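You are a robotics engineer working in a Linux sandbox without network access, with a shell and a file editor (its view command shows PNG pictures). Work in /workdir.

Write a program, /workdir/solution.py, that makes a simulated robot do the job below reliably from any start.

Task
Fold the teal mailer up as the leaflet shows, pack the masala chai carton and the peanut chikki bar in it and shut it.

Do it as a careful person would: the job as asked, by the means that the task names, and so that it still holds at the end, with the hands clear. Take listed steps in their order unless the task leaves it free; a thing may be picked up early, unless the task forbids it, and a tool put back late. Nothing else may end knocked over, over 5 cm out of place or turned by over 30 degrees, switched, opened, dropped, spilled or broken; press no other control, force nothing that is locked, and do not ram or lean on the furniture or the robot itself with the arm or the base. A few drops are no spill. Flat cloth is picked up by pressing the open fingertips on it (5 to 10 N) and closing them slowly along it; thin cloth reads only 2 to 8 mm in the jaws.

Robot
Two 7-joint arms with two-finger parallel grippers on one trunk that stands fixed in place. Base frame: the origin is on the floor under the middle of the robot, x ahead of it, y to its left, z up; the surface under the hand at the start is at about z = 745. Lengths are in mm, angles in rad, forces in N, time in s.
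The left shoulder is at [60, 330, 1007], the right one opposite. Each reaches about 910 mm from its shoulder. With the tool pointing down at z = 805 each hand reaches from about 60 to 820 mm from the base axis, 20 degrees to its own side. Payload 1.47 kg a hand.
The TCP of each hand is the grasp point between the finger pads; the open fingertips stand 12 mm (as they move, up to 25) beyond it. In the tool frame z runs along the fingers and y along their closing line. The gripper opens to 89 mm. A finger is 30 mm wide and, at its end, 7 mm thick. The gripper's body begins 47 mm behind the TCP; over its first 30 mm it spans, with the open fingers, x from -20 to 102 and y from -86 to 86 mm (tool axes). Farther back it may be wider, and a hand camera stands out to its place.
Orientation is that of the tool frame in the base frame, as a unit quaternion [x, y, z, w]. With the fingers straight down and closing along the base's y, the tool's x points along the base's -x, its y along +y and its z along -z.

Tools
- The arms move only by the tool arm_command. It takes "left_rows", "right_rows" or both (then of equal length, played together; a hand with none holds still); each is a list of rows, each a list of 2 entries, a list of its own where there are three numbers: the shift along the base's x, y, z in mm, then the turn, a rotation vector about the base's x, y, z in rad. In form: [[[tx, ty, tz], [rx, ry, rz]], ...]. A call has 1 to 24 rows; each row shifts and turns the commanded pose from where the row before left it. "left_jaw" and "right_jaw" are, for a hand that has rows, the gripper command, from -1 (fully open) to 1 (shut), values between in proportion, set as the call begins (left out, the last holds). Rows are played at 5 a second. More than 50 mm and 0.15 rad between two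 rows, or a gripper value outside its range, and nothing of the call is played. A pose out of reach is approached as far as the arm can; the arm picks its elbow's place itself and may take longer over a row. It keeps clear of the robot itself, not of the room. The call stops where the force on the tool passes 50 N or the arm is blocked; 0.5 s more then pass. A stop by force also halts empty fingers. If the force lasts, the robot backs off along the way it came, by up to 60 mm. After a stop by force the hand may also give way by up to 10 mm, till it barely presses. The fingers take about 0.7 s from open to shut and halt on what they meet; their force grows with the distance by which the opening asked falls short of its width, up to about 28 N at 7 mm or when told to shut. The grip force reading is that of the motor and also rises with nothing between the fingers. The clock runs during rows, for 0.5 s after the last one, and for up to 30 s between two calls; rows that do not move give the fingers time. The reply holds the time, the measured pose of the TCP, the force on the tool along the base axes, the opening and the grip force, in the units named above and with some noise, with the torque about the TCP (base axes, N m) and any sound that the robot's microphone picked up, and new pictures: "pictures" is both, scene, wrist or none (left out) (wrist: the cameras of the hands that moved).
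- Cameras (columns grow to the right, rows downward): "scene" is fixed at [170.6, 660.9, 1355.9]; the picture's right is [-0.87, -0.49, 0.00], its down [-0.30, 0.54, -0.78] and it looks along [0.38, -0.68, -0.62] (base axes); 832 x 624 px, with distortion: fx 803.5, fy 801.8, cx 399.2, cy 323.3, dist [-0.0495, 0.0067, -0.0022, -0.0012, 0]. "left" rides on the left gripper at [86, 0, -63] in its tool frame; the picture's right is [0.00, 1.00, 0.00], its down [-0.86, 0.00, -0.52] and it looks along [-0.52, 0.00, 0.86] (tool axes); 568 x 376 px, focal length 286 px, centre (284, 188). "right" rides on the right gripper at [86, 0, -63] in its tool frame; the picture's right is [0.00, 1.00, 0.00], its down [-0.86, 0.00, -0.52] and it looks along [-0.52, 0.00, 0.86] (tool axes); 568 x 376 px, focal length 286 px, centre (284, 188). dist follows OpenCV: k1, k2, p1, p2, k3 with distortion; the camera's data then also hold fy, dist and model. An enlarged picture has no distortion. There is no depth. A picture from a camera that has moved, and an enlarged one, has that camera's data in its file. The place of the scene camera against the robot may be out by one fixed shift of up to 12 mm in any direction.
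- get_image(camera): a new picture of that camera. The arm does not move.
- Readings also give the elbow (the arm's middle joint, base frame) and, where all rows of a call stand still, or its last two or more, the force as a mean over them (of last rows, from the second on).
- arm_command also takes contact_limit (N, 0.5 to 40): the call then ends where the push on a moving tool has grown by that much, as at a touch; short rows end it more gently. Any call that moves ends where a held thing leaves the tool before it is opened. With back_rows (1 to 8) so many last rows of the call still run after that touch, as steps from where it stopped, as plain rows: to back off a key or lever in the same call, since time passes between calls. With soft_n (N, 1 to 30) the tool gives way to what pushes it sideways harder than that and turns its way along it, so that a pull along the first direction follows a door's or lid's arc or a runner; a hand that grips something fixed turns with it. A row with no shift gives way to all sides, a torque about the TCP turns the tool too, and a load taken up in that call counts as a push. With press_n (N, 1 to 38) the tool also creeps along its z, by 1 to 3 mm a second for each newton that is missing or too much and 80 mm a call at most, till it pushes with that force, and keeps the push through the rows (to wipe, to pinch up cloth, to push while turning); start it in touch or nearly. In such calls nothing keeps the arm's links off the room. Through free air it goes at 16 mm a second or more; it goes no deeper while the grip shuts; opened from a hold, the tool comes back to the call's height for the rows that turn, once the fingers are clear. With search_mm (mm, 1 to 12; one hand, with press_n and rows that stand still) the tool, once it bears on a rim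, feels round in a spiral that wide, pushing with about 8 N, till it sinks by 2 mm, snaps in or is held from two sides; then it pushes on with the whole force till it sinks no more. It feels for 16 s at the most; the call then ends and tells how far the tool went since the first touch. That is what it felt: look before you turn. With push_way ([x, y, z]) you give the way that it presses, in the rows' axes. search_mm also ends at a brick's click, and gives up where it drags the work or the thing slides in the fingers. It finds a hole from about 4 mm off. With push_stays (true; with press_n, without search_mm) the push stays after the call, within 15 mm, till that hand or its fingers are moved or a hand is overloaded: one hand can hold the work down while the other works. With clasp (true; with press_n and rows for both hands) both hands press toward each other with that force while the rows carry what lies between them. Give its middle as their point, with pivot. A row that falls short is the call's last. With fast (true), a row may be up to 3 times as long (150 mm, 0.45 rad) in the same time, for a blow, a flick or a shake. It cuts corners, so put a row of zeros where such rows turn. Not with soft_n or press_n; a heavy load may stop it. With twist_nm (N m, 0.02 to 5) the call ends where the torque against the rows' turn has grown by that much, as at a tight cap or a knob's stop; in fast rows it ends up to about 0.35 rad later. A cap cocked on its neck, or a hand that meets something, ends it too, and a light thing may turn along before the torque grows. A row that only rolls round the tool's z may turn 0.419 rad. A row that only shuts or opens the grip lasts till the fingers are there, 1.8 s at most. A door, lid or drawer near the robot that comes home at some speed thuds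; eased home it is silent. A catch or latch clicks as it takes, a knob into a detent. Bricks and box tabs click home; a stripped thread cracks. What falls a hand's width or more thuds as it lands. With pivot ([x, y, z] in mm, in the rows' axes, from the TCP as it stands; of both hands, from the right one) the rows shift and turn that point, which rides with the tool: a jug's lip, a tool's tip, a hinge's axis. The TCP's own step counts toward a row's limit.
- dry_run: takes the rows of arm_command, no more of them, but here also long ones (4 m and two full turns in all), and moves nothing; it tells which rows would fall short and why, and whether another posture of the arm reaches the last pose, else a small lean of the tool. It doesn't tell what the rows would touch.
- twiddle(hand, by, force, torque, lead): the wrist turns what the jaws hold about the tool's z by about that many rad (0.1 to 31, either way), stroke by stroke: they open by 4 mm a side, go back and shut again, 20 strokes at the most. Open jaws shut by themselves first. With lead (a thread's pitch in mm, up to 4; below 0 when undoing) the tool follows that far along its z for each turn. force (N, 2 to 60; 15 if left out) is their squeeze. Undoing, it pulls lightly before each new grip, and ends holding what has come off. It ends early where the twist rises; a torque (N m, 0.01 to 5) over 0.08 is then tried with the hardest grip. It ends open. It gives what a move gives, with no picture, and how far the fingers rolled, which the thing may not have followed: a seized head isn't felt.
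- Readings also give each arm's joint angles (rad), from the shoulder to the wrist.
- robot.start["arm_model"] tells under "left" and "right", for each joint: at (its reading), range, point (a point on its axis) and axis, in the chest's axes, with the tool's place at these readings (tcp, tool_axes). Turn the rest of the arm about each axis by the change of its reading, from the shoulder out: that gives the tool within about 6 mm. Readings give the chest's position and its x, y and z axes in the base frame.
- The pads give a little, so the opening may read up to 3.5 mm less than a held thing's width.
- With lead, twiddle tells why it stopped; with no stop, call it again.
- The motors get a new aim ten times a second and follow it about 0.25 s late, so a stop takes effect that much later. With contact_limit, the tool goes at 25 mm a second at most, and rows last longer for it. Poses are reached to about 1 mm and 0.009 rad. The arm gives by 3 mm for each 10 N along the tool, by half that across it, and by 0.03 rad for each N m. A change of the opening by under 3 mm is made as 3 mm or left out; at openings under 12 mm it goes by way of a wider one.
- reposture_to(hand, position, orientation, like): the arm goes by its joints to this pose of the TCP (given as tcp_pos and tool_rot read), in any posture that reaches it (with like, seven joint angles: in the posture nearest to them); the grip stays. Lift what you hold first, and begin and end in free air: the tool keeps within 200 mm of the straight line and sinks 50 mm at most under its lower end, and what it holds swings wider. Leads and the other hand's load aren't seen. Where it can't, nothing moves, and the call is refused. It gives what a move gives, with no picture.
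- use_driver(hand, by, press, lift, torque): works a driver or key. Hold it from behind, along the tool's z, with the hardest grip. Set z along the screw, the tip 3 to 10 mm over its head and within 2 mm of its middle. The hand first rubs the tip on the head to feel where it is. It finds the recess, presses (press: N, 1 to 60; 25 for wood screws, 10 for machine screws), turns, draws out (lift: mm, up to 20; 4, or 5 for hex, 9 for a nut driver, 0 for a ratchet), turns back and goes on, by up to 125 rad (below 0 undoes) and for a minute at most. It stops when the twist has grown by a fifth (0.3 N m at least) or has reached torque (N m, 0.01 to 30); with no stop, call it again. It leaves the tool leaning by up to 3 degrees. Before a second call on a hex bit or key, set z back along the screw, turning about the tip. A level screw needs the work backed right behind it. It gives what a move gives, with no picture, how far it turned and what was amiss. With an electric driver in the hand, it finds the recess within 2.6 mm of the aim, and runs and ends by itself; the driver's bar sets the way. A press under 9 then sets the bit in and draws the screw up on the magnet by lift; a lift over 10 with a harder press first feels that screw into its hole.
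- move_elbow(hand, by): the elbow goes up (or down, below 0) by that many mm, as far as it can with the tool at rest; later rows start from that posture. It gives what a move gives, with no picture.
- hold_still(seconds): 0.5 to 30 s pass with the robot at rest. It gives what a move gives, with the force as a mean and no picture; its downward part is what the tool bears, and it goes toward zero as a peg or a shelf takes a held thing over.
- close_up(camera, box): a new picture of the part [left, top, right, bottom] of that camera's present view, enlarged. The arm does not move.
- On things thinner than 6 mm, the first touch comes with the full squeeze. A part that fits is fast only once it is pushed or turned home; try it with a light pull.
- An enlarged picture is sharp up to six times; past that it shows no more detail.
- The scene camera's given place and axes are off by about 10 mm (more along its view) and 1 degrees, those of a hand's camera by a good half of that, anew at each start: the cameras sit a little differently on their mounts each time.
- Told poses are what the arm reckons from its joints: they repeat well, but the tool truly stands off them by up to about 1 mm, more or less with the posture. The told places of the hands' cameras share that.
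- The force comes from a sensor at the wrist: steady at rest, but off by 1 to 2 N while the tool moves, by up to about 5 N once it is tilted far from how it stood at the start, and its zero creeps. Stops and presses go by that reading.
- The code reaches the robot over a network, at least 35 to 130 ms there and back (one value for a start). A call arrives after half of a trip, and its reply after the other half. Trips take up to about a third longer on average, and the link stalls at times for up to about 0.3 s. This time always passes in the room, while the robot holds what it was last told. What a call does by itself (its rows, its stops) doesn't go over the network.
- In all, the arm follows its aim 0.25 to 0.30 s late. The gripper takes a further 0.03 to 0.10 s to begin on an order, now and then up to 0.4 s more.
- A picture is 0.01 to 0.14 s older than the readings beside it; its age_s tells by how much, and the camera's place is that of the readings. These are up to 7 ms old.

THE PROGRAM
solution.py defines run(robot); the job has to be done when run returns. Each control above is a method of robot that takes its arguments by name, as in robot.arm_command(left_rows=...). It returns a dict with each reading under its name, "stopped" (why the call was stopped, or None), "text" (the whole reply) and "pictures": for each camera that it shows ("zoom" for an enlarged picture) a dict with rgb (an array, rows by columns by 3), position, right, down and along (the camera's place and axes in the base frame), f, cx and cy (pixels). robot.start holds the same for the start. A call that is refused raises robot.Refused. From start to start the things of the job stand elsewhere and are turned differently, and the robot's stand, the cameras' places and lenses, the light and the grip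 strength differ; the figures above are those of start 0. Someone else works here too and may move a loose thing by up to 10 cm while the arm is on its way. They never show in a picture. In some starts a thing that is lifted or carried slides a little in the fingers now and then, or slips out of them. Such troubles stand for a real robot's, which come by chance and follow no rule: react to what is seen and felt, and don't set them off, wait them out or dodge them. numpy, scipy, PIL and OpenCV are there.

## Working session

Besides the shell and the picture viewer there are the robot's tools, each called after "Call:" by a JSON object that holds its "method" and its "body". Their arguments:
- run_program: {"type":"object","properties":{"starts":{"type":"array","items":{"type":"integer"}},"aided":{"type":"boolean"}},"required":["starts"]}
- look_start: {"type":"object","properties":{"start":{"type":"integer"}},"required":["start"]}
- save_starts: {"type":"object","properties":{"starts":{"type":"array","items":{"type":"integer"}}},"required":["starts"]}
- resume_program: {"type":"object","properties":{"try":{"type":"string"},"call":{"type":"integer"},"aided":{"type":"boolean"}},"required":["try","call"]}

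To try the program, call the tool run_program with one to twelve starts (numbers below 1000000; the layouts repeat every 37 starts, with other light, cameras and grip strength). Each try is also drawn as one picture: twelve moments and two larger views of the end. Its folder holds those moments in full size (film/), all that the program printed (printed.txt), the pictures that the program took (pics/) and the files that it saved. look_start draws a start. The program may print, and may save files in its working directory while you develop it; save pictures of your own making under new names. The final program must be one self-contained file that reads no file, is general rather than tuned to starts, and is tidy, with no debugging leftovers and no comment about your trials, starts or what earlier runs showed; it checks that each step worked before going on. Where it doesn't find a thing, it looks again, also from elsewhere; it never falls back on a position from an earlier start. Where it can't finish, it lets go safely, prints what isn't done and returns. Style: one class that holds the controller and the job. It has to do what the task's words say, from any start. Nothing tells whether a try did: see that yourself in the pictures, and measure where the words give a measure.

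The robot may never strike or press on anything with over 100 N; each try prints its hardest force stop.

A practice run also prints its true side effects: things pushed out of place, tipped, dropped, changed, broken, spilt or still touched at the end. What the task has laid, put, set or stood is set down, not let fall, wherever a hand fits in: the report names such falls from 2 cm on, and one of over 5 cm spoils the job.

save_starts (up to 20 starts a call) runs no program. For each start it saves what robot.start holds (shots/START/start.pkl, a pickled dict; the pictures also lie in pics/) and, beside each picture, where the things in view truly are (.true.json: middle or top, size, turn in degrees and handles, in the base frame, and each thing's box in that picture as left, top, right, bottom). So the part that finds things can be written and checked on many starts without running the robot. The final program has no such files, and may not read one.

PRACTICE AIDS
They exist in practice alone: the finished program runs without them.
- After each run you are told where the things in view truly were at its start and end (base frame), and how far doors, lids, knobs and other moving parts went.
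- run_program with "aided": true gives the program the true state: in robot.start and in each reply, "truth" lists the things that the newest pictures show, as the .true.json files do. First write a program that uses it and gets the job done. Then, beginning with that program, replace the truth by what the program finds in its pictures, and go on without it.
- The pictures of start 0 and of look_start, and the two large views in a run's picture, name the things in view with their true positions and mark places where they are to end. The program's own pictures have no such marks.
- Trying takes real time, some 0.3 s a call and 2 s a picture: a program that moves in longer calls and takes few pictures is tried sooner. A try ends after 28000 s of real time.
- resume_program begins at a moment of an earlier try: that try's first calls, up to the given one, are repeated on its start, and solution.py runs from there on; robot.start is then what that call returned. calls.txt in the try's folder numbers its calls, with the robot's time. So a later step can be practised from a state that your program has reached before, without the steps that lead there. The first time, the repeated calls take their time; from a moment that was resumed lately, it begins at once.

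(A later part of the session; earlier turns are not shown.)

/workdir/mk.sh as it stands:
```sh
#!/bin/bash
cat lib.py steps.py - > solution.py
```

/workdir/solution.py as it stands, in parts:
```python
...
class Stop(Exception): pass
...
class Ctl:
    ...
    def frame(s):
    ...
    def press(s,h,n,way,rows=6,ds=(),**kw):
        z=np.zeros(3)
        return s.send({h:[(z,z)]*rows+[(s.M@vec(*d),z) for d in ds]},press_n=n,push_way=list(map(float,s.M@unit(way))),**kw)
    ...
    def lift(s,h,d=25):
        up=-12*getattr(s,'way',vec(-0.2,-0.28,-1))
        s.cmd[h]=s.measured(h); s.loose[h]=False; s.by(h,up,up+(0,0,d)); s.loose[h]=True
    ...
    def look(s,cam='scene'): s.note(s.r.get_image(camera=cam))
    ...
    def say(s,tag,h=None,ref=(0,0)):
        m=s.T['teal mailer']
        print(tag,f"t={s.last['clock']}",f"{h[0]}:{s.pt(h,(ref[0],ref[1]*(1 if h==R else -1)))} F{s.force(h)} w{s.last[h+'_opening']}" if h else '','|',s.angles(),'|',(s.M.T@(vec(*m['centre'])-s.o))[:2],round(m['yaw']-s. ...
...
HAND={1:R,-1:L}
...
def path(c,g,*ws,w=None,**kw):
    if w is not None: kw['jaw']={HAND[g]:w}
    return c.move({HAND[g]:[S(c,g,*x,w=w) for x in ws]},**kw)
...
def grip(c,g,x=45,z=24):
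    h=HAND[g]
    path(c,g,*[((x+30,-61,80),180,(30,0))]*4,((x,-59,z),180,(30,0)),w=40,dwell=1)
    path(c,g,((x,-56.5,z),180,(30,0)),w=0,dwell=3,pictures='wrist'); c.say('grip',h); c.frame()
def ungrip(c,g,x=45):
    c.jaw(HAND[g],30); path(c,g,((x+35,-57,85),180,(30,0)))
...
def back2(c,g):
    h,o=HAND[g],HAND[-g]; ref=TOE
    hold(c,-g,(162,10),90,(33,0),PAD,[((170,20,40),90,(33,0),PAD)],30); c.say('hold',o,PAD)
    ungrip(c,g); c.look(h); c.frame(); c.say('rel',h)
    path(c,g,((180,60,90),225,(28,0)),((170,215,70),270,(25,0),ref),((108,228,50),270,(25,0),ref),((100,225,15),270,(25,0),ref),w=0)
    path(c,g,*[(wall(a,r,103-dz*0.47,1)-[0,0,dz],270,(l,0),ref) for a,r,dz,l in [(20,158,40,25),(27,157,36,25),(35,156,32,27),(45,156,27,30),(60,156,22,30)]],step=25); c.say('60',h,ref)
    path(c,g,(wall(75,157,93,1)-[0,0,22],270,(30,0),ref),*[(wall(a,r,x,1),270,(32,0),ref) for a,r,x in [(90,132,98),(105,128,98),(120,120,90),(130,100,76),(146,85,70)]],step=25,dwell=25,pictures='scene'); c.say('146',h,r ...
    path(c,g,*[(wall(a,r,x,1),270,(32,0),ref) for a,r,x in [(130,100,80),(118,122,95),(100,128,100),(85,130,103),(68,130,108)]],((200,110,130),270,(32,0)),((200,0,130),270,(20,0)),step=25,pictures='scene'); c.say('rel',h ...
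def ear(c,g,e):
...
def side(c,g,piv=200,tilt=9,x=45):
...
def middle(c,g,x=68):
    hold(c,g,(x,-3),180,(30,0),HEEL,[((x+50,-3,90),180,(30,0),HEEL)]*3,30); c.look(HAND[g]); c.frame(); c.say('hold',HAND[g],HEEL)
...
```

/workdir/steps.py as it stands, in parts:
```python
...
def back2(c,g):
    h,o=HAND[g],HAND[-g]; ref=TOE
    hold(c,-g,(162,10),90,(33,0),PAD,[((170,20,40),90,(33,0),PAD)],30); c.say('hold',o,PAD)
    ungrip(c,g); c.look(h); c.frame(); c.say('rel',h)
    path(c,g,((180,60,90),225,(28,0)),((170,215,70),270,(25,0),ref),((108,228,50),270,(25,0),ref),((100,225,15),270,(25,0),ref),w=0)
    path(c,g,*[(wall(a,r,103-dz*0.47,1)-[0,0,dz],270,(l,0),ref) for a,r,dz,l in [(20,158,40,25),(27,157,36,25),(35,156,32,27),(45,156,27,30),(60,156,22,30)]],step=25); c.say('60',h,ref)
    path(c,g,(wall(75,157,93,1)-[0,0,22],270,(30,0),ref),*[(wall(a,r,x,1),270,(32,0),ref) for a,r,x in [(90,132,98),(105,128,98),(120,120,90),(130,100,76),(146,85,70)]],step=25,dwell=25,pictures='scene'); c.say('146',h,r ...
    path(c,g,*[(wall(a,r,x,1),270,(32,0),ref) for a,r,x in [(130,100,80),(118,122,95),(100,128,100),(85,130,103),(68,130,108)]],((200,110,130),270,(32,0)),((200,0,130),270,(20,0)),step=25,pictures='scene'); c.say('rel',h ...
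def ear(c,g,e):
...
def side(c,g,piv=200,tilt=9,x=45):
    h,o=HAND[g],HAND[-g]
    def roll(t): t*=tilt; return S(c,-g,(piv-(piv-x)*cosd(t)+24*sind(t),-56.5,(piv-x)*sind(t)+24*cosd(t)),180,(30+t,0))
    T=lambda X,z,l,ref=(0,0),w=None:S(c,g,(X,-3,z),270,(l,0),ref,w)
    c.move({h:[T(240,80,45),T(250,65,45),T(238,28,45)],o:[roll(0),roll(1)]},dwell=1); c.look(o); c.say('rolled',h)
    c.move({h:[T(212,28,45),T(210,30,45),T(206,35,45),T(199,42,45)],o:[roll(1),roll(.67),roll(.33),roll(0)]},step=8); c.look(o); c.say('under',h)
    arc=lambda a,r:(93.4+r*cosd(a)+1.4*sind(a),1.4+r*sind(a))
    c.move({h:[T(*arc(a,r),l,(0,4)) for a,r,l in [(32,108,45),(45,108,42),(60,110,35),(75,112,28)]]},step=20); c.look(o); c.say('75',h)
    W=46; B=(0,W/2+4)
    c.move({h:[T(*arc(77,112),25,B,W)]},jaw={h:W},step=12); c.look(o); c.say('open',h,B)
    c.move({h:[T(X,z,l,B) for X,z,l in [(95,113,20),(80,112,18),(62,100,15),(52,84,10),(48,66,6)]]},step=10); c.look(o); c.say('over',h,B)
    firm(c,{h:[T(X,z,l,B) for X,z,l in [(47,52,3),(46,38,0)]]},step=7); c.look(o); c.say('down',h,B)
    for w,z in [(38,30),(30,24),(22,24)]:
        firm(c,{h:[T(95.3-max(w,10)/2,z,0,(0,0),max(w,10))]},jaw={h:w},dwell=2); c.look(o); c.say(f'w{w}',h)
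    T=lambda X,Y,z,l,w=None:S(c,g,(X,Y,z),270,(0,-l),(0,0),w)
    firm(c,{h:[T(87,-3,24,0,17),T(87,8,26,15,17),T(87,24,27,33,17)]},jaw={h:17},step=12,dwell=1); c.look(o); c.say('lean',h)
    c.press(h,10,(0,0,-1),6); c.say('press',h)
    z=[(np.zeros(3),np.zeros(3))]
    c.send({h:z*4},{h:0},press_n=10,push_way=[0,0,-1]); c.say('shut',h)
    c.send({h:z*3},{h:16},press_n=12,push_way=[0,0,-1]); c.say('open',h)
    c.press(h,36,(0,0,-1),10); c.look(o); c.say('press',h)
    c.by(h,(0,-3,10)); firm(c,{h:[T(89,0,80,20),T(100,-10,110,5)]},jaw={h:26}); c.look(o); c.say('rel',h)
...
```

Call:
{"method": "resume_program", "body": {"try": "037_start11", "call": 48, "aided": true}}

```text
start 11: the program ran to its end; ended at 237 s after 105 calls; force stops 0; side effects: gift box left inner is still touched; picture: runs/044_start11/film.png
truly, at the start (base frame, mm): teal mailer middle [475.0, -18.0, 746.0], turned -109.0 degrees; masala chai carton middle [479.0, 277.0, 755.0], turned -63.0 degrees; teal mailer inside top [479.0, -19.0, 748.0], turned -109.0 degrees; peanut chikki bar middle [570.0, -272.0, 753.0], turned -136.0 degrees; teal mailer right lid wing middle [606.0, -174.0, 746.0], turned to 0.0 degrees (shut 90.0, open 0.0); teal mailer right back ear middle [519.0, -154.0, 746.0], turned to 0.0 degrees (shut 90.0, open 0.0); teal mailer right inner wall middle [412.0, -201.0, 746.0], turned to 0.0 degrees (shut 90.0, open 0.0); teal mailer right wall top middle [423.0, -169.0, 746.0], turned to 0.0 degrees (shut 90.0, open 0.0); teal mailer right outer wall middle [434.0, -136.0, 746.0], turned to -0.0 degrees (shut 90.0, open 0.0); teal mailer lid middle [640.0, -74.0, 746.0], turned to -0.0 degrees (shut 90.0, open 0.0); brass sev die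 middle [458.0, -519.0, 767.0], turned -13.0 degrees; teal mailer back wall middle [558.0, -46.0, 746.0], turned to -0.0 degrees (shut 90.0, open 0.0); teal mailer left front ear middle [430.0, 119.0, 746.0], turned to -0.0 degrees (shut 90.0, open 0.0); teal mailer tuck flap middle [718.0, -101.0, 746.0], turned to -0.0 degrees (shut 90.0, open 0.0); die rest middle [414.0, -509.0, 755.0], turned -103.0 degrees; steel gathiya die middle [369.0, -498.0, 767.0], turned -13.0 degrees
truly, at the end (base frame, mm): teal mailer middle [448.0, 36.0, 746.0], turned -94.0 degrees; masala chai carton middle [479.0, 277.0, 755.0], turned -63.0 degrees; teal mailer inside top [452.0, 36.0, 748.0], turned -94.0 degrees; peanut chikki bar middle [570.0, -272.0, 753.0], turned -136.0 degrees; teal mailer left inner wall middle [456.0, 139.0, 813.0], turned to 71.4 degrees (shut 90.0, open 0.0); teal mailer left front ear middle [421.0, 129.0, 779.0], turned to 89.5 degrees (shut 90.0, open 0.0); teal mailer right front ear middle [406.0, -56.0, 779.0], turned to 76.8 degrees (shut 90.0, open 0.0); teal mailer left wall top middle [458.0, 168.0, 800.0], turned to 37.5 degrees (shut 90.0, open 0.0); teal mailer right lid wing middle [498.0, -73.0, 864.0], turned to 0.1 degrees (shut 90.0, open 0.0); teal mailer left outer wall middle [457.0, 149.0, 771.0], turned to 51.8 degrees (shut 90.0, open 0.0); teal mailer front wall middle [389.0, 41.0, 778.0], turned to 84.9 degrees (shut 90.0, open 0.0); teal mailer left back ear middle [489.0, 122.0, 779.0], turned to 93.3 degrees (shut 90.0, open 0.0); teal mailer left lid wing middle [513.0, 137.0, 864.0], turned to 1.3 degrees (shut 90.0, open 0.0); teal mailer right back ear middle [476.0, -54.0, 779.0], turned to 93.7 degrees (shut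 90.0, open 0.0); teal mailer right outer wall middle [439.0, -88.0, 747.0], turned to 0.0 degrees (shut 90.0, open 0.0); teal mailer right wall top middle [436.0, -123.0, 747.0], turned to 0.8 degrees (shut 90.0, open 0.0)
truly, parts that move: teal mailer right lid wing turns from 90 (shut) to 0 (open) degrees: 0 at the start, -4.6 to 2.2 on the way, 0.1 at the end; teal mailer right back ear turns from 90 (shut) to 0 (open) degrees: 0 at the start, -7.4 to 164.3 on the way, 93.7 at the end; teal mailer right inner wall turns from 90 (shut) to 0 (open) degrees: 0 at the start, 0 to 1.5 on the way, 0.9 at the end; teal mailer right wall top turns from 90 (shut) to 0 (open) degrees: 0 at the start, 0 to 0.8 on the way, 0.8 at the end; teal mailer right outer wall turns from 90 (shut) to 0 (open) degrees: -0 at the start, -0 to 4.9 on the way, 0 at the end; teal mailer lid turns from 90 (shut) to 0 (open) degrees: -0 at the start, -0 to 30.7 on the way, 10 at the end; teal mailer back wall turns from 90 (shut) to 0 (open) degrees: -0 at the start, -0 to 92.2 on the way, 84.7 at the end; teal mailer left front ear turns from 90 (shut) to 0 (open) degrees: -0 at the start, -10.3 to 165.1 on the way, 89.5 at the end
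lfe=90 lI=104 lO=90 lid=12 rbe=94 rfe=92 rI=1 rw=-1 | [5.1 7.2] -2 
rel t=193.6 l:[-104.2   -6.9   96.3] F[ 0.5 -0.2  0.7] w25.6 | B=82 F=90 lbe=87 lfe=90 lI=69 lO=52 lid=11 rbe=94 rfe=92 rw=-1 | [1.6 1.1] 0 
grip t=205.4 l:[-42.1 -55.5  34.8] F[ 0.5 -7.2 26.4] w46.8 | B=92 F=92 lbe=140 lI=79 lid=10 rbe=93 rfe=92 rI=1 rw=-1 | [-10.1 -12.7] 3 
rolled t=207.2 r:[237.7  -2.2  27.8] F[-0.6 -0.5 -0.1] w0.0 | B=92 F=92 lbe=138 lI=79 lid=10 rbe=93 rfe=92 rI=1 rw=-1 | [-23.8  -6.6] 5 
under t=209.5 r:[198.9  -2.1  41.9] F[-0.2 -0.9 -0.3] w0.0 | B=92 F=92 lbe=137 lI=81 lid=10 rbe=93 rfe=92 rI=1 rw=-1 | [-23.9  -1.5] 7 
75 t=211.5 r:[127.2  -2.6 107.8] F[-0.2 -0.4 -0.1] w0.0 | B=92 F=92 lbe=137 lI=81 lid=10 rbe=93 rfe=92 rI=1 rw=-1 | [-23.9  -1.5] 7 
open t=212.6 r:[120.1  -1.7 110.8] F[ 0.1 -0.3  0. ] w45.6 | B=92 F=92 lbe=136 lI=81 lid=10 rbe=93 rfe=92 rI=1 rw=-1 | [-23.9  -1.5] 7 
over t=215.6 r:[48.3 -1.8 66.2] F[0.1 0.  0. ] w45.6 | B=92 F=92 lbe=136 lI=81 lid=10 rbe=93 rfe=92 rI=1 rw=-1 | [-23.9  -1.5] 7 
down t=217.6 r:[43.5  2.5 48.3] F[ 8.7 -4.2 21.2] w45.6 | B=92 F=92 lbe=135 lI=81 lid=16 rbe=93 rfe=92 rI=1 rw=2 flap=-3 | [-26.    3.1] 10 
w38 t=218.9 r:[70.5  1.4 43.3] F[ 6.6 -7.7 29.1] w37.6 | B=92 F=92 lbe=134 lI=81 lid=19 rbe=93 rfe=92 rI=1 rw=2 flap=-4 | [-26.    3.1] 10 
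w30 t=220.2 r:[71.4  0.7 40.3] F[  3.8 -10.4  33.1] w29.5 | B=92 F=92 lbe=133 lI=81 lid=21 rbe=93 rfe=92 rI=1 rw=2 flap=-6 | [-26.    3.1] 10 
w22 t=221.4 r:[73.2 -0.1 39.6] F[ -1.4 -10.6  30.8] w21.6 | B=91 F=92 lbe=132 lI=81 lid=23 rbe=93 rfe=90 rI=1 rw=2 flap=-7 | [-26.    3.1] 10 
lean t=223.5 r:[87.2 25.9 27.1] F[-0.6 -0.1  0.1] w16.8 | B=92 F=92 lbe=133 lI=82 lid=10 rbe=93 rfe=64 rI=1 flap=-1 | [-26.    3.1] 10 
press t=225.3 r:[86.2 24.9 17.7] F[ 4.2 -1.9  9.9] w16.8 | B=92 F=92 lbe=133 lI=82 lid=10 rbe=93 rfe=65 rI=1 flap=-1 | [-26.    3.1] 10 
shut t=226.9 r:[86.2 24.9 17.6] F[ 5.6 -1.9 12.8] w11.5 | B=92 F=92 lbe=132 lI=82 lid=10 rbe=93 rfe=60 rI=1 flap=-1 | [-26.    3.1] 10 
open t=228.3 r:[85.7 25.  17.5] F[ 3.9 -2.3 12.1] w16.1 | B=92 F=92 lbe=132 lI=82 lid=10 rbe=93 rfe=65 rI=1 flap=-1 | [-26.    3.1] 10 
press t=230.9 r:[83.7 24.5 15.3] F[11.3 -4.5 34.9] w16.1 | B=92 F=92 lbe=131 lI=82 lid=10 rbe=93 rfe=67 rI=1 flap=-1 | [-26.    3.1] 10 
rel t=233.7 r:[102.9  -9.   97.5] F[ 0.  -0.1  0. ] w26.4 | B=92 F=92 lbe=130 lI=82 lid=10 rbe=94 rfe=77 rI=1 flap=-1 | [-26.    3.1] 9 
end t=237.4  | F=85 lbe=93 lfe=90 lI=71 lw=1 lO=52 lT=37 lid=10 rbe=94 rfe=77 | [-26.2   8.2] 9
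```

```bash
cd /workdir && head -50 runs/044_start11/printed.txt | cut -c1-200
```

```text
ear t=100.1 r:[58.1 32.2  9. ] F[ 0.3 -0.7  0. ] w0.0 | B=76 F=81 lbe=-7 lfe=-10 lid=7 rbe=164 rfe=-10 | [-0.3  0.1] 0 
rel t=102.3 r:[150.6  -0.6  84.6] F[-0.   0.5 -0.1] w0.0 | B=76 F=81 lbe=-7 lfe=-10 rbe=94 rfe=-10 | [-0.3  0.1] 0 
ear t=112.9 r:[ 57.9 -31.3  10.4] F[0.1 0.5 0.4] w0.0 | B=76 F=82 lbe=-7 lfe=-10 rbe=94 rfe=165 | [-0.3  0.1] 0 
rel t=115.0 r:[150.5  -0.3  85.3] F[-0.3 -0.3 -0.2] w0.0 | B=76 F=82 lbe=-7 lfe=-10 rbe=94 rfe=96 | [-0.3  0.1] 0 
hold t=126.8 r:[55.9 -2.8  2.6] F[ 0.3 -1.8 32.2] w0.0 | B=76 F=81 lbe=-7 lfe=-10 lid=7 rbe=94 rfe=91 | [ 0.1 -0.1] 0 
ear t=137.9 l:[-57.7  31.2   8.8] F[ 0.2 -1.2  0.6] w0.0 | B=75 F=82 lbe=163 lfe=-10 lid=7 rbe=94 rfe=91 | [ 0.1 -0.1] 0 
rel t=139.9 l:[-149.4   -0.5   85. ] F[-0.4 -1.2  0.3] w0.0 | B=75 F=82 lbe=93 lfe=-10 rbe=94 rfe=91 | [ 0.1 -0.1] 0 
ear t=149.1 l:[-57.7 -32.1  10.1] F[-0.2  0.4  0.3] w0.0 | B=75 F=82 lbe=93 lfe=165 lid=7 rbe=94 rfe=91 | [ 0.1 -0.1] 0 
rel t=152.0 l:[-150.2    0.4   84.4] F[-0.1 -0.5  0.5] w0.0 | B=75 F=82 lbe=93 lfe=94 rbe=94 rfe=91 | [ 0.1 -0.1] 0 
push t=155.8 l:[-100.3   57.4  129.7] F[-1.   2.9  0.6] w0.0 | B=78 F=81 lbe=93 lfe=94 lw=12 lid=31 rbe=94 rfe=91 rw=-5 | [ 0.1 -0.1] 1 
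upright t=158.9 l:[-213.8   -0.2  109.3] F[-0.1 -1.   0.4] w0.0 | B=78 F=82 lbe=93 lfe=94 lid=12 rbe=94 rfe=91 rw=-1 | [ 0.1 -0.1] 1 
grip t=164.9 r:[ 44.3 -55.4  24.3] F[ 0.  -0.5 -0.2] w2.9 | B=77 F=90 lbe=93 lfe=94 lid=12 rbe=94 rfe=92 rw=-1 | [2.  0.4] 0 
rolled t=167.4 l:[-236.9   -3.6   27.8] F[-0.1 -1.2  0.5] w0.0 | B=77 F=83 lbe=93 lfe=94 lid=12 rbe=94 rfe=92 rI=2 rw=-1 rO=5 | [ 4.1 -0.3] 0 11
under t=169.7 l:[-198.    -3.9   41.4] F[-0.8 -1.3 -0.2] w0.0 | B=77 F=89 lbe=93 lfe=94 lI=8 lO=22 lid=12 rbe=94 rfe=92 rI=1 rw=-1 rO=1 | [1.6 1.1] 0 1
75 t=171.8 l:[-128.    -3.9  107.4] F[-1.  -1.1  0.9] w0.0 | B=77 F=90 lbe=93 lfe=94 lI=6 lO=71 lid=12 rbe=94 rfe=92 rI=1 rw=-1 rO=1 | [1.6 1.1] 0 
open t=173.0 l:[-119.6   -3.9  110.5] F[-0.6 -0.6  0.7] w45.6 | B=77 F=90 lbe=93 lfe=94 lI=6 lO=74 lid=12 rbe=94 rfe=92 rI=1 rw=-1 rO=1 | [1.6 1.1] 0 
over t=176.0 l:[-47.8  -3.8  66.2] F[ 0.3 -1.   3.2] w45.6 | B=77 F=90 lbe=99 lfe=94 lI=24 lO=90 lid=12 rbe=94 rfe=92 rI=1 rw=-1 rO=1 | [1.6 1.1] 0 
down t=177.6 l:[-46.1  -4.1  38. ] F[ 0.9 -0.8  2.5] w45.6 | B=77 F=90 lbe=94 lfe=94 lI=71 lO=90 lid=12 rbe=94 rfe=92 rI=1 rw=-1 rO=1 | [1.6 1.1] 0 
w38 t=178.8 l:[-75.5  -3.7  30.9] F[1.1 0.1 3.1] w37.9 | B=78 F=90 lbe=90 lfe=94 lI=85 lO=89 lid=12 rbe=94 rfe=92 rI=1 rw=-1 rO=1 | [1.6 1.1] 0 
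w30 t=180.1 l:[-79.   -4.2  24.8] F[ 2.5 -0.5  3. ] w30.8 | B=78 F=90 lbe=89 lfe=94 lI=98 lO=89 lid=12 rbe=94 rfe=92 rI=1 rw=-1 rO=1 | [0.7 0.8] 0 
w22 t=181.4 l:[-82.6  -4.4  24.5] F[ 3.7 -0.1  1.9] w24.8 | B=78 F=89 lbe=89 lfe=92 lI=108 lO=89 lid=12 rbe=94 rfe=92 rI=1 rw=-1 rO=1 | [-0.3  0.5] 1 1
lean t=183.4 l:[-81.2  18.7  29.1] F[ 5.3 -6.6  7. ] w19.9 | B=79 F=88 lbe=89 lfe=91 lI=114 lO=90 lid=12 rbe=94 rfe=92 rI=1 rw=-1 rO=1 | [3.6 8.9] -2 1
press t=185.3 l:[-82.3  20.2  25.7] F[ 6.1 -5.   6.4] w18.8 | B=80 F=88 lbe=89 lfe=90 lI=114 lO=90 lid=12 rbe=94 rfe=92 rI=1 rw=-1 rO=1 | [2.9 7.6] -2 1
shut t=187.4 l:[-84.5  20.   23.7] F[ 2.4 -4.4  7.2] w10.8 | B=80 F=89 lbe=90 lfe=90 lI=122 lO=90 lid=12 rbe=94 rfe=92 rI=1 rw=-1 rO=1 | [4.1 7. ] -2 1
open t=188.8 l:[-84.3  20.4  23.7] F[ 1.6 -5.7 11.9] w16.8 | B=81 F=89 lbe=90 lfe=90 lI=119 lO=90 lid=12 rbe=94 rfe=92 rI=1 rw=-1 rO=1 | [4.1 7. ] -2 
press t=191.4 l:[-82.5  19.9  20.4] F[ -2.2 -10.5  35.3] w16.3 | B=82 F=89 lbe=90 lfe=90 lI=104 lO=90 lid=12 rbe=94 rfe=92 rI=1 rw=-1 | [5.1 7.2] -2 
rel t=193.6 l:[-104.2   -6.9   96.3] F[ 0.5 -0.2  0.7] w25.6 | B=82 F=90 lbe=87 lfe=90 lI=69 lO=52 lid=11 rbe=94 rfe=92 rw=-1 | [1.6 1.1] 0 
grip t=205.4 l:[-42.1 -55.5  34.8] F[ 0.5 -7.2 26.4] w46.8 | B=92 F=92 lbe=140 lI=79 lid=10 rbe=93 rfe=92 rI=1 rw=-1 | [-10.1 -12.7] 3 
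rolled t=207.2 r:[237.7  -2.2  27.8] F[-0.6 -0.5 -0.1] w0.0 | B=92 F=92 lbe=138 lI=79 lid=10 rbe=93 rfe=92 rI=1 rw=-1 | [-23.8  -6.6] 5 
under t=209.5 r:[198.9  -2.1  41.9] F[-0.2 -0.9 -0.3] w0.0 | B=92 F=92 lbe=137 lI=81 lid=10 rbe=93 rfe=92 rI=1 rw=-1 | [-23.9  -1.5] 7 
75 t=211.5 r:[127.2  -2.6 107.8] F[-0.2 -0.4 -0.1] w0.0 | B=92 F=92 lbe=137 lI=81 lid=10 rbe=93 rfe=92 rI=1 rw=-1 | [-23.9  -1.5] 7 
open t=212.6 r:[120.1  -1.7 110.8] F[ 0.1 -0.3  0. ] w45.6 | B=92 F=92 lbe=136 lI=81 lid=10 rbe=93 rfe=92 rI=1 rw=-1 | [-23.9  -1.5] 7 
over t=215.6 r:[48.3 -1.8 66.2] F[0.1 0.  0. ] w45.6 | B=92 F=92 lbe=136 lI=81 lid=10 rbe=93 rfe=92 rI=1 rw=-1 | [-23.9  -1.5] 7 
down t=217.6 r:[43.5  2.5 48.3] F[ 8.7 -4.2 21.2] w45.6 | B=92 F=92 lbe=135 lI=81 lid=16 rbe=93 rfe=92 rI=1 rw=2 flap=-3 | [-26.    3.1] 10 
w38 t=218.9 r:[70.5  1.4 43.3] F[ 6.6 -7.7 29.1] w37.6 | B=92 F=92 lbe=134 lI=81 lid=19 rbe=93 rfe=92 rI=1 rw=2 flap=-4 | [-26.    3.1] 10 
w30 t=220.2 r:[71.4  0.7 40.3] F[  3.8 -10.4  33.1] w29.5 | B=92 F=92 lbe=133 lI=81 lid=21 rbe=93 rfe=92 rI=1 rw=2 flap=-6 | [-26.    3.1] 10 
w22 t=221.4 r:[73.2 -0.1 39.6] F[ -1.4 -10.6  30.8] w21.6 | B=91 F=92 lbe=132 lI=81 lid=23 rbe=93 rfe=90 rI=1 rw=2 flap=-7 | [-26.    3.1] 10 
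lean t=223.5 r:[87.2 25.9 27.1] F[-0.6 -0.1  0.1] w16.8 | B=92 F=92 lbe=133 lI=82 lid=10 rbe=93 rfe=64 rI=1 flap=-1 | [-26.    3.1] 10 
press t=225.3 r:[86.2 24.9 17.7] F[ 4.2 -1.9  9.9] w16.8 | B=92 F=92 lbe=133 lI=82 lid=10 rbe=93 rfe=65 rI=1 flap=-1 | [-26.    3.1] 10 
shut t=226.9 r:[86.2 24.9 17.6] F[ 5.6 -1.9 12.8] w11.5 | B=92 F=92 lbe=132 lI=82 lid=10 rbe=93 rfe=60 rI=1 flap=-1 | [-26.    3.1] 10 
open t=228.3 r:[85.7 25.  17.5] F[ 3.9 -2.3 12.1] w16.1 | B=92 F=92 lbe=132 lI=82 lid=10 rbe=93 rfe=65 rI=1 flap=-1 | [-26.    3.1] 10 
press t=230.9 r:[83.7 24.5 15.3] F[11.3 -4.5 34.9] w16.1 | B=92 F=92 lbe=131 lI=82 lid=10 rbe=93 rfe=67 rI=1 flap=-1 | [-26.    3.1] 10 
rel t=233.7 r:[102.9  -9.   97.5] F[ 0.  -0.1  0. ] w26.4 | B=92 F=92 lbe=130 lI=82 lid=10 rbe=94 rfe=77 rI=1 flap=-1 | [-26.    3.1] 9 
end t=237.4  | F=85 lbe=93 lfe=90 lI=71 lw=1 lO=52 lT=37 lid=10 rbe=94 rfe=77 | [-26.2   8.2] 9 
```

```bash
cd /workdir && sed -n '/^def job/,$p' runs/037_start11/solution.py; sed -n '28,50p' runs/037_start11/calls.txt | tr '\n' ';'; cat runs/037_start11/printed.txt | cut -c1-180; python - <<'EOF'
s=open('steps.py').read()
s=s.replace("(130,100,76),(146,85,70)]],step=25,dwell=25,pictures='scene')","(130,100,76),(140,75,68),(146,56,62),(154,54,60)]],step=25,dwell=25,pictures='scene')")
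s=s.replace("for a,r,x in [(130,100,80),(118,122,95)","for a,r,x in [(140,60,64),(134,80,70),(128,100,80),(118,122,95)")
s=s.replace("c.press(h,36,(0,0,-1),10); c.look(o); c.say('press',h)","c.press(h,36,(0,0,-1),10); ok='click' in c.last['text']; c.look(o); c.say('press',h)\n    if not ok: raise Stop()")
open('steps.py','w').write(s)
EOF
```

```text
def job(c):
    c.w={L:0,R:0}; c.look(L); c.frame(); c.lift(L,30); path(c,-1,((180,0,110),135,(30,0))); middle(c,-1); ear(c,1,1); ear(c,1,-1); c.look()
28 51.4 s arm_command;29 52.8 s arm_command;30 52.9 s get_image;31 53.0 s get_image;32 54.2 s arm_command;33 56.4 s arm_command;34 57.5 s arm_command;35 59.3 s arm_command;36 59.4 s get_image;37 63.7 s arm_command;38 66.9 s arm_command;39 72.3 s arm_command;40 75.5 s arm_command;41 79.9 s arm_command;42 80.0 s get_image;43 80.0 s get_image;44 81.8 s arm_command;45 83.6 s arm_command;46 86.5 s arm_command;47 88.8 s arm_command;48 88.8 s get_image;49 92.4 s arm_command;50 97.8 s arm_command;hold t=88.8 l:[-68.8  -4.2   1.8] F[ 0.3 -4.9 33.6] w0.0 | B=84 F=81 lbe=-7 lfe=-10 lid=8 rbe=-7 rfe=-10 | [-0.3  0.1] 0 
half t=92.4 r:[125.9  36.7  24.1] F[ 0.6  0.3 -0.2] w0.0 | B=91 F=81 lbe=-7 lfe=-10 lw=-1 rbe=50 rfe=-10 | [-0.3  0.1] 0 
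ear t=98.6 r:[64.4 31.1 11.1] F[ 0.4 -2.5  2.2] w0.0 | B=62 F=81 lbe=-7 lfe=-10 rbe=119 rfe=-10 rw=91 | [-7.6 11.5] 7 
rel t=100.7 r:[134.7   4.2  70. ] F[-0.   0.1 -0.1] w0.0 | B=62 F=81 lbe=-7 lfe=-10 rbe=67 rfe=-10 rw=51 | [-7.6 11.5] 7 
   ! ['stopped in row 16 (right hand): the force on the tool passed its limit at 50 N (the readings are from after the stop); the commanded pose is now the measured one']
STOP t=104.5 l:[-67.5  -1.4   9.9] F[-0.6 -2.   2.3] w0.0 | B=63 F=88 lbe=-7 lfe=-10 lw=-1 lid=6 rbe=67 | [-23.7  13.2] 7 
STOP t=104.5 r:[ 94.9 -19.6  18. ] F[0.5 0.4 0.7] w0.0 | B=63 F=88 lbe=-7 lfe=-10 lw=-1 lid=6 rbe=67 | [-23.7  13.2] 7 
```

```bash
cd /workdir && sed -n '/^def job/,$p' runs/036_start11/solution.py; ./mk.sh <<'EOF'
def job(c):
    c.w={L:0,R:0}; c.look(R); c.frame(); g=1
    back2(c,g)
    c.lift(L,30); path(c,-1,((180,0,110),135,(30,0))); middle(c,-1)
    ear(c,g,1); ear(c,g,-1)
    c.lift(HAND[-g],30); path(c,-g,((150,-3,110),180,(30,0)),((190,0,110),270,(25,0)))
    path(c,g,((150,-3,110),225,(25,0))); middle(c,g,55)
    ear(c,-g,1); ear(c,-g,-1)
    c.lift(HAND[g],30); path(c,g,((110,-3,100),180,(30,0))); grip(c,g)
    side(c,-g)
    ungrip(c,g); path(c,g,((180,-20,120),225,(30,0)),((220,0,110),270,(35,0)),w=0)
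    path(c,-g,((110,-40,120),225,(20,0))); grip(c,-g)
    side(c,g,95,11)
    ungrip(c,-g); c.look(); c.say('end')
EOF
```

```text
def job(c):
    c.w={L:0,R:0}; c.look(L); c.frame(); ear(c,1,1); side(c,1)
```

Call:
{"method": "resume_program", "body": {"try": "034_start11", "call": 29, "aided": true}}

```text
start 11: the program ran to its end; ended at 182 s after 77 calls; force stops 0; side effects: gift box front is still touched; gift box left side is still touched; gift box left roll is still touched; gift box left inner is still touched; picture: runs/045_start11/film.png
truly, at the start (base frame, mm): teal mailer middle [475.0, -18.0, 746.0], turned -109.0 degrees; masala chai carton middle [479.0, 277.0, 755.0], turned -63.0 degrees; teal mailer inside top [479.0, -19.0, 748.0], turned -109.0 degrees; peanut chikki bar middle [570.0, -272.0, 753.0], turned -136.0 degrees; teal mailer right lid wing middle [606.0, -174.0, 746.0], turned to 0.0 degrees (shut 90.0, open 0.0); teal mailer right back ear middle [519.0, -154.0, 746.0], turned to 0.0 degrees (shut 90.0, open 0.0); teal mailer right inner wall middle [412.0, -201.0, 746.0], turned to 0.0 degrees (shut 90.0, open 0.0); teal mailer right wall top middle [423.0, -169.0, 746.0], turned to 0.0 degrees (shut 90.0, open 0.0); teal mailer right outer wall middle [434.0, -136.0, 746.0], turned to -0.0 degrees (shut 90.0, open 0.0); teal mailer lid middle [640.0, -74.0, 746.0], turned to -0.0 degrees (shut 90.0, open 0.0); brass sev die middle [458.0, -519.0, 767.0], turned -13.0 degrees; teal mailer back wall middle [558.0, -46.0, 746.0], turned to -0.0 degrees (shut 90.0, open 0.0); teal mailer left front ear middle [430.0, 119.0, 746.0], turned to -0.0 degrees (shut 90.0, open 0.0); teal mailer tuck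 flap middle [718.0, -101.0, 746.0], turned to -0.0 degrees (shut 90.0, open 0.0); die rest middle [414.0, -509.0, 755.0], turned -103.0 degrees; steel gathiya die middle [369.0, -498.0, 767.0], turned -13.0 degrees
truly, at the end (base frame, mm): teal mailer middle [450.0, -8.0, 747.0], turned -109.0 degrees; masala chai carton middle [479.0, 277.0, 755.0], turned -63.0 degrees; teal mailer inside top [453.0, -9.0, 749.0], turned -109.0 degrees; teal mailer left inner wall middle [475.0, 69.0, 781.0], turned to 88.1 degrees (shut 90.0, open 0.0); teal mailer left outer wall middle [479.0, 81.0, 779.0], turned to 89.2 degrees (shut 90.0, open 0.0); teal mailer left wall top middle [478.0, 78.0, 811.0], turned to 80.3 degrees (shut 90.0, open 0.0); teal mailer left front ear middle [448.0, 88.0, 777.0], turned to 89.5 degrees (shut 90.0, open 0.0); teal mailer right front ear middle [391.0, -79.0, 777.0], turned to 98.8 degrees (shut 90.0, open 0.0); teal mailer front wall middle [395.0, 10.0, 778.0], turned to 89.4 degrees (shut 90.0, open 0.0); teal mailer left back ear middle [557.0, 76.0, 772.0], turned to -15.2 degrees (shut 90.0, open 0.0); teal mailer right outer wall middle [410.0, -126.0, 747.0], turned to 0.7 degrees (shut 90.0, open 0.0); teal mailer right back ear middle [464.0, -110.0, 785.0], turned to 85.8 degrees (shut 90.0, open 0.0); teal mailer back wall middle [516.0, -30.0, 776.0], turned to 64.9 degrees (shut 90.0, open 0.0); teal mailer left lid wing middle [579.0, 59.0, 857.0], turned to -0.3 degrees (shut 90.0, open 0.0); teal mailer lid middle [546.0, -40.0, 857.0], turned to 4.6 degrees (shut 90.0, open 0.0); teal mailer right lid wing middle [512.0, -140.0, 857.0], turned to 0.3 degrees (shut 90.0, open 0.0)
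truly, parts that move: teal mailer right lid wing turns from 90 (shut) to 0 (open) degrees: 0 at the start, 0 to 3.5 on the way, 0.3 at the end; teal mailer right back ear turns from 90 (shut) to 0 (open) degrees: 0 at the start, -58.1 to 155.5 on the way, 85.8 at the end; teal mailer right inner wall turns from 90 (shut) to 0 (open) degrees: 0 at the start, 0 to 0 on the way, 0 at the end; teal mailer right wall top turns from 90 (shut) to 0 (open) degrees: 0 at the start, 0 to 0 on the way, -0 at the end; teal mailer right outer wall turns from 90 (shut) to 0 (open) degrees: -0 at the start, -0 to 5.2 on the way, 0.7 at the end; teal mailer lid turns from 90 (shut) to 0 (open) degrees: -0 at the start, -0 to 7 on the way, 4.6 at the end; teal mailer back wall turns from 90 (shut) to 0 (open) degrees: -0 at the start, -0 to 156.6 on the way, 64.9 at the end; teal mailer left front ear turns from 90 (shut) to 0 (open) degrees: -0 at the start, -25.7 to 169.5 on the way, 89.5 at the end
e=113 | [1.  1.5] -1 
rel t=150.3 l:[-148.9    0.8   86.7] F[ 0.2 -0.6  0.3] w0.0 | B=78 F=92 lbe=-26 lfe=100 lid=4 rfe=113 | [1.  1.5] -1 
grip t=156.9 r:[ 45.7 -56.9  25.1] F[-0.2 -0.4  0. ] w2.9 | B=77 F=90 lbe=-26 lfe=97 rbe=86 rfe=99 | [ 0.6 -0.6] 0 
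rolled t=159.1 l:[-236.5   -1.8   28.9] F[-0.3 -1.2  0.5] w0.0 | B=77 F=84 lbe=-26 lfe=97 rbe=86 rfe=99 rO=5 | [ 2.3 -0.2] 0 11
under t=161.4 l:[-197.9   -2.8   43.1] F[-0.6 -1.3 -0.4] w0.0 | B=77 F=90 lbe=-26 lfe=97 lI=7 lO=23 lT=8 rbe=86 rfe=99 rO=1 | [0.1 0.2] 0 
75 t=163.4 l:[-126.7   -2.3  108.7] F[-0.8 -0.9 -0.1] w0.0 | B=77 F=90 lbe=-26 lfe=97 lI=7 lO=72 lT=7 rbe=86 rfe=99 rO=1 | [ 1.4 -0.5] 0 
open t=164.5 l:[-119.    -1.8  111.3] F[-0.5 -0.3  0.7] w45.1 | B=77 F=90 lbe=-29 lfe=97 lI=6 lO=75 lT=6 rbe=86 rfe=99 rO=1 | [ 1.4 -0.5] 0 
over t=167.6 l:[-47.   -2.2  67.8] F[ 0.1 -0.6  2.1] w45.6 | B=76 F=91 lbe=-36 lfe=97 lI=12 lO=88 lT=82 rbe=86 rfe=99 rO=1 | [ 1.4 -0.5] 0 1
down t=169.0 l:[-44.9  -1.8  40.6] F[-0.1 -0.1  3.8] w45.6 | B=76 F=91 lbe=-37 lfe=94 lI=26 lO=88 lT=99 rbe=86 rfe=99 rO=1 | [ 0.4 -0.7] 0 1
w38 t=170.3 l:[-74.6  -1.6  31.9] F[0.  0.  3.3] w38.4 | B=75 F=91 lbe=-37 lfe=93 lI=41 lO=89 lT=98 rbe=86 rfe=99 rO=1 | [ 1.4 -0.5] 0 1
w30 t=171.6 l:[-79.1  -2.1  25.7] F[0.4 0.  3.2] w28.8 | B=75 F=91 lbe=-37 lfe=93 lI=55 lO=90 lT=98 rbe=86 rfe=99 rO=1 | [ 0.4 -0.7] 0 1
w22 t=172.8 l:[-82.4  -2.6  25.2] F[2.  0.4 1.5] w23.2 | B=74 F=91 lbe=-38 lfe=92 lI=63 lO=89 lT=98 rbe=86 rfe=99 rO=1 | [ 0.4 -0.7] 0 1
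lean t=174.9 l:[-79.1  20.   31.9] F[ 4.8 -8.8 11.9] w22.3 | B=65 F=90 lbe=-17 lfe=90 lI=70 lO=89 lT=93 rbe=86 rfe=99 rO=1 | [ 4.3 11.7] -3 1
press t=176.7 l:[-79.2  20.2  32. ] F[ 4.3 -9.  10.3] w22.3 | B=65 F=89 lbe=-17 lfe=89 lI=71 lO=89 lT=92 rbe=86 rfe=99 rO=1 | [ 4.3 11.7] -3 1
shut t=178.3 l:[-80.5  20.5  33. ] F[ 2.9 -7.7 10.1] w18.8 | B=65 F=89 lbe=-17 lfe=89 lI=84 lO=89 lT=83 rbe=86 rfe=99 rO=1 | [ 4.6 10.8] -3 
open t=179.5 l:[-80.6  21.5  32.2] F[ 4.1 -6.9 10.8] w19.6 | B=65 F=89 lbe=-16 lfe=89 lI=85 lO=89 lT=82 rbe=86 rfe=99 rO=1 | [ 4.6 10.8] -4 
press t=182.1 l:[-78.7  24.2  20.6] F[ 0.2 -8.6 38. ] w20.8 | B=65 F=89 lbe=-15 lfe=90 lI=88 lO=89 lT=80 rbe=86 rfe=99 rO=1 | [ 5.5 11. ] -4 1
STOP t=182.1 l:[-78.7  24.2  20.6] F[ 0.2 -8.6 38. ] w20.8 | B=65 F=89 lbe=-15 lfe=90 lI=88 lO=89 lT=80 lid=5 rbe=86 rfe=99 rO=1 | [ 5.5 11. ] -4 1
STOP t=182.1 r:[ 46.5 -49.1  25.1] F[-3.   8.  -7.2] w3.6 | B=65 F=89 lbe=-15 lfe=90 lI=88 lO=89 lT=80 lid=5 rbe=86 rfe=99 rO=1 | [ 5.5 11. ] -4 1
```

```bash
cd /workdir && head -24 runs/045_start11/printed.txt | cut -c1-200; sed -n '/^def job/,$p' runs/035_start11/solution.py;  sed -n '/^def job/,$p' runs/034_start11/solution.py
```

```text
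hold t=56.4 l:[-162.1    9.5    0.9] F[ 2.2 -2.3 32.3] w0.0 | B=25 F=90 lfe=-10 rfe=-10 rO=1 | [ 0.4 -0.1] 0 
rel t=59.3 r:[ 79.5 -56.9  85.1] F[ 0.2 -0.4 -0.2] w30.0 | F=84 lfe=-10 rfe=-10 | [ 0.5 -0.1] 0 
60 t=66.9 r:[ 92.3 136.5 113.6] F[ 0.5  1.1 -0.1] w0.0 | B=56 F=84 lfe=-10 lO=1 lid=6 rw=4 | [ 0.5 -0.1] 0 1
146 t=75.9 r:[56.7 10.2 31.1] F[-1.8 -0.6 13. ] w0.0 | B=157 lbe=-58 lid=2 rbe=-58 rfe=-10 | [-7.4 12.1] 4 
rel t=80.5 r:[199.1 -15.  129.2] F[-0.3 -0.2 -0.4] w0.0 | B=90 lbe=-26 lfe=-10 rfe=-10 | [-7.4 12.1] 4 
hold t=89.0 l:[-63.9 -11.5   1.9] F[ 0.4 -6.4 34.8] w0.0 | B=88 F=67 lfe=-10 lid=7 rfe=-10 | [0. 0.] 0 
ear t=100.3 r:[56.7 31.3  8.4] F[ 0.3 -0.8 -0.1] w0.0 | B=80 F=67 lbe=-26 lfe=-10 lid=6 rbe=155 rfe=-10 | [-2.9  3.4] 2 
rel t=102.9 r:[147.7  -0.3  84.2] F[-0.2  0.4 -0.4] w0.0 | B=77 F=67 lbe=-26 lfe=-10 rbe=89 rfe=-10 | [-2.3  5.6] 3 
ear t=112.0 r:[ 56.7 -29.8  10.2] F[1.8 3.6 2.1] w0.0 | B=77 F=72 lbe=-26 lfe=-10 lid=6 rbe=89 rfe=172 | [-2.1  4.6] 3 
rel t=114.1 r:[148.4  -0.1  84.5] F[-0.1  0.2 -0.1] w0.0 | B=77 F=72 lbe=-26 lfe=-10 rbe=89 rfe=99 | [-2.1  4.6] 3 
hold t=125.7 r:[51.3  9.8  2.7] F[-0.4 -1.1 32.5] w0.0 | B=77 F=92 lbe=-25 lfe=-10 lid=6 rfe=114 | [0.3 0.3] 0 
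ear t=136.7 l:[-57.1  32.4  10.1] F[ 0.1 -0.6  0.2] w0.0 | B=78 F=93 lbe=-27 lfe=-10 lid=4 rfe=114 | [0.3 0.3] 0 
rel t=138.9 l:[-149.4    0.5   86.3] F[-0.1 -0.9  0.2] w0.0 | B=78 F=93 lbe=-27 lfe=-10 lid=4 rfe=114 | [0.3 0.3] 0 
ear t=148.1 l:[-56.8 -30.7  10.8] F[-0.4  0.5  0.1] w0.0 | B=78 F=92 lbe=-26 lfe=170 lid=4 rfe=113 | [1.  1.5] -1 
rel t=150.3 l:[-148.9    0.8   86.7] F[ 0.2 -0.6  0.3] w0.0 | B=78 F=92 lbe=-26 lfe=100 lid=4 rfe=113 | [1.  1.5] -1 
grip t=156.9 r:[ 45.7 -56.9  25.1] F[-0.2 -0.4  0. ] w2.9 | B=77 F=90 lbe=-26 lfe=97 rbe=86 rfe=99 | [ 0.6 -0.6] 0 
rolled t=159.1 l:[-236.5   -1.8   28.9] F[-0.3 -1.2  0.5] w0.0 | B=77 F=84 lbe=-26 lfe=97 rbe=86 rfe=99 rO=5 | [ 2.3 -0.2] 0 11
under t=161.4 l:[-197.9   -2.8   43.1] F[-0.6 -1.3 -0.4] w0.0 | B=77 F=90 lbe=-26 lfe=97 lI=7 lO=23 lT=8 rbe=86 rfe=99 rO=1 | [0.1 0.2] 0 
75 t=163.4 l:[-126.7   -2.3  108.7] F[-0.8 -0.9 -0.1] w0.0 | B=77 F=90 lbe=-26 lfe=97 lI=7 lO=72 lT=7 rbe=86 rfe=99 rO=1 | [ 1.4 -0.5] 0 
open t=164.5 l:[-119.    -1.8  111.3] F[-0.5 -0.3  0.7] w45.1 | B=77 F=90 lbe=-29 lfe=97 lI=6 lO=75 lT=6 rbe=86 rfe=99 rO=1 | [ 1.4 -0.5] 0 
over t=167.6 l:[-47.   -2.2  67.8] F[ 0.1 -0.6  2.1] w45.6 | B=76 F=91 lbe=-36 lfe=97 lI=12 lO=88 lT=82 rbe=86 rfe=99 rO=1 | [ 1.4 -0.5] 0 1
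down t=169.0 l:[-44.9  -1.8  40.6] F[-0.1 -0.1  3.8] w45.6 | B=76 F=91 lbe=-37 lfe=94 lI=26 lO=88 lT=99 rbe=86 rfe=99 rO=1 | [ 0.4 -0.7] 0 1
w38 t=170.3 l:[-74.6  -1.6  31.9] F[0.  0.  3.3] w38.4 | B=75 F=91 lbe=-37 lfe=93 lI=41 lO=89 lT=98 rbe=86 rfe=99 rO=1 | [ 1.4 -0.5] 0 1
w30 t=171.6 l:[-79.1  -2.1  25.7] F[0.4 0.  3.2] w28.8 | B=75 F=91 lbe=-37 lfe=93 lI=55 lO=90 lT=98 rbe=86 rfe=99 rO=1 | [ 0.4 -0.7] 0 1
def job(c):
    c.w={L:0,R:0}; c.look(R); c.frame(); back2(c,1); swap(c,-1); ear(c,1,-1); c.look(L); c.say('ear'); ear(c,1,1); c.look(L); c.look(); c.say('ear')
def job(c):
    front(c,1); back(c,1)
```

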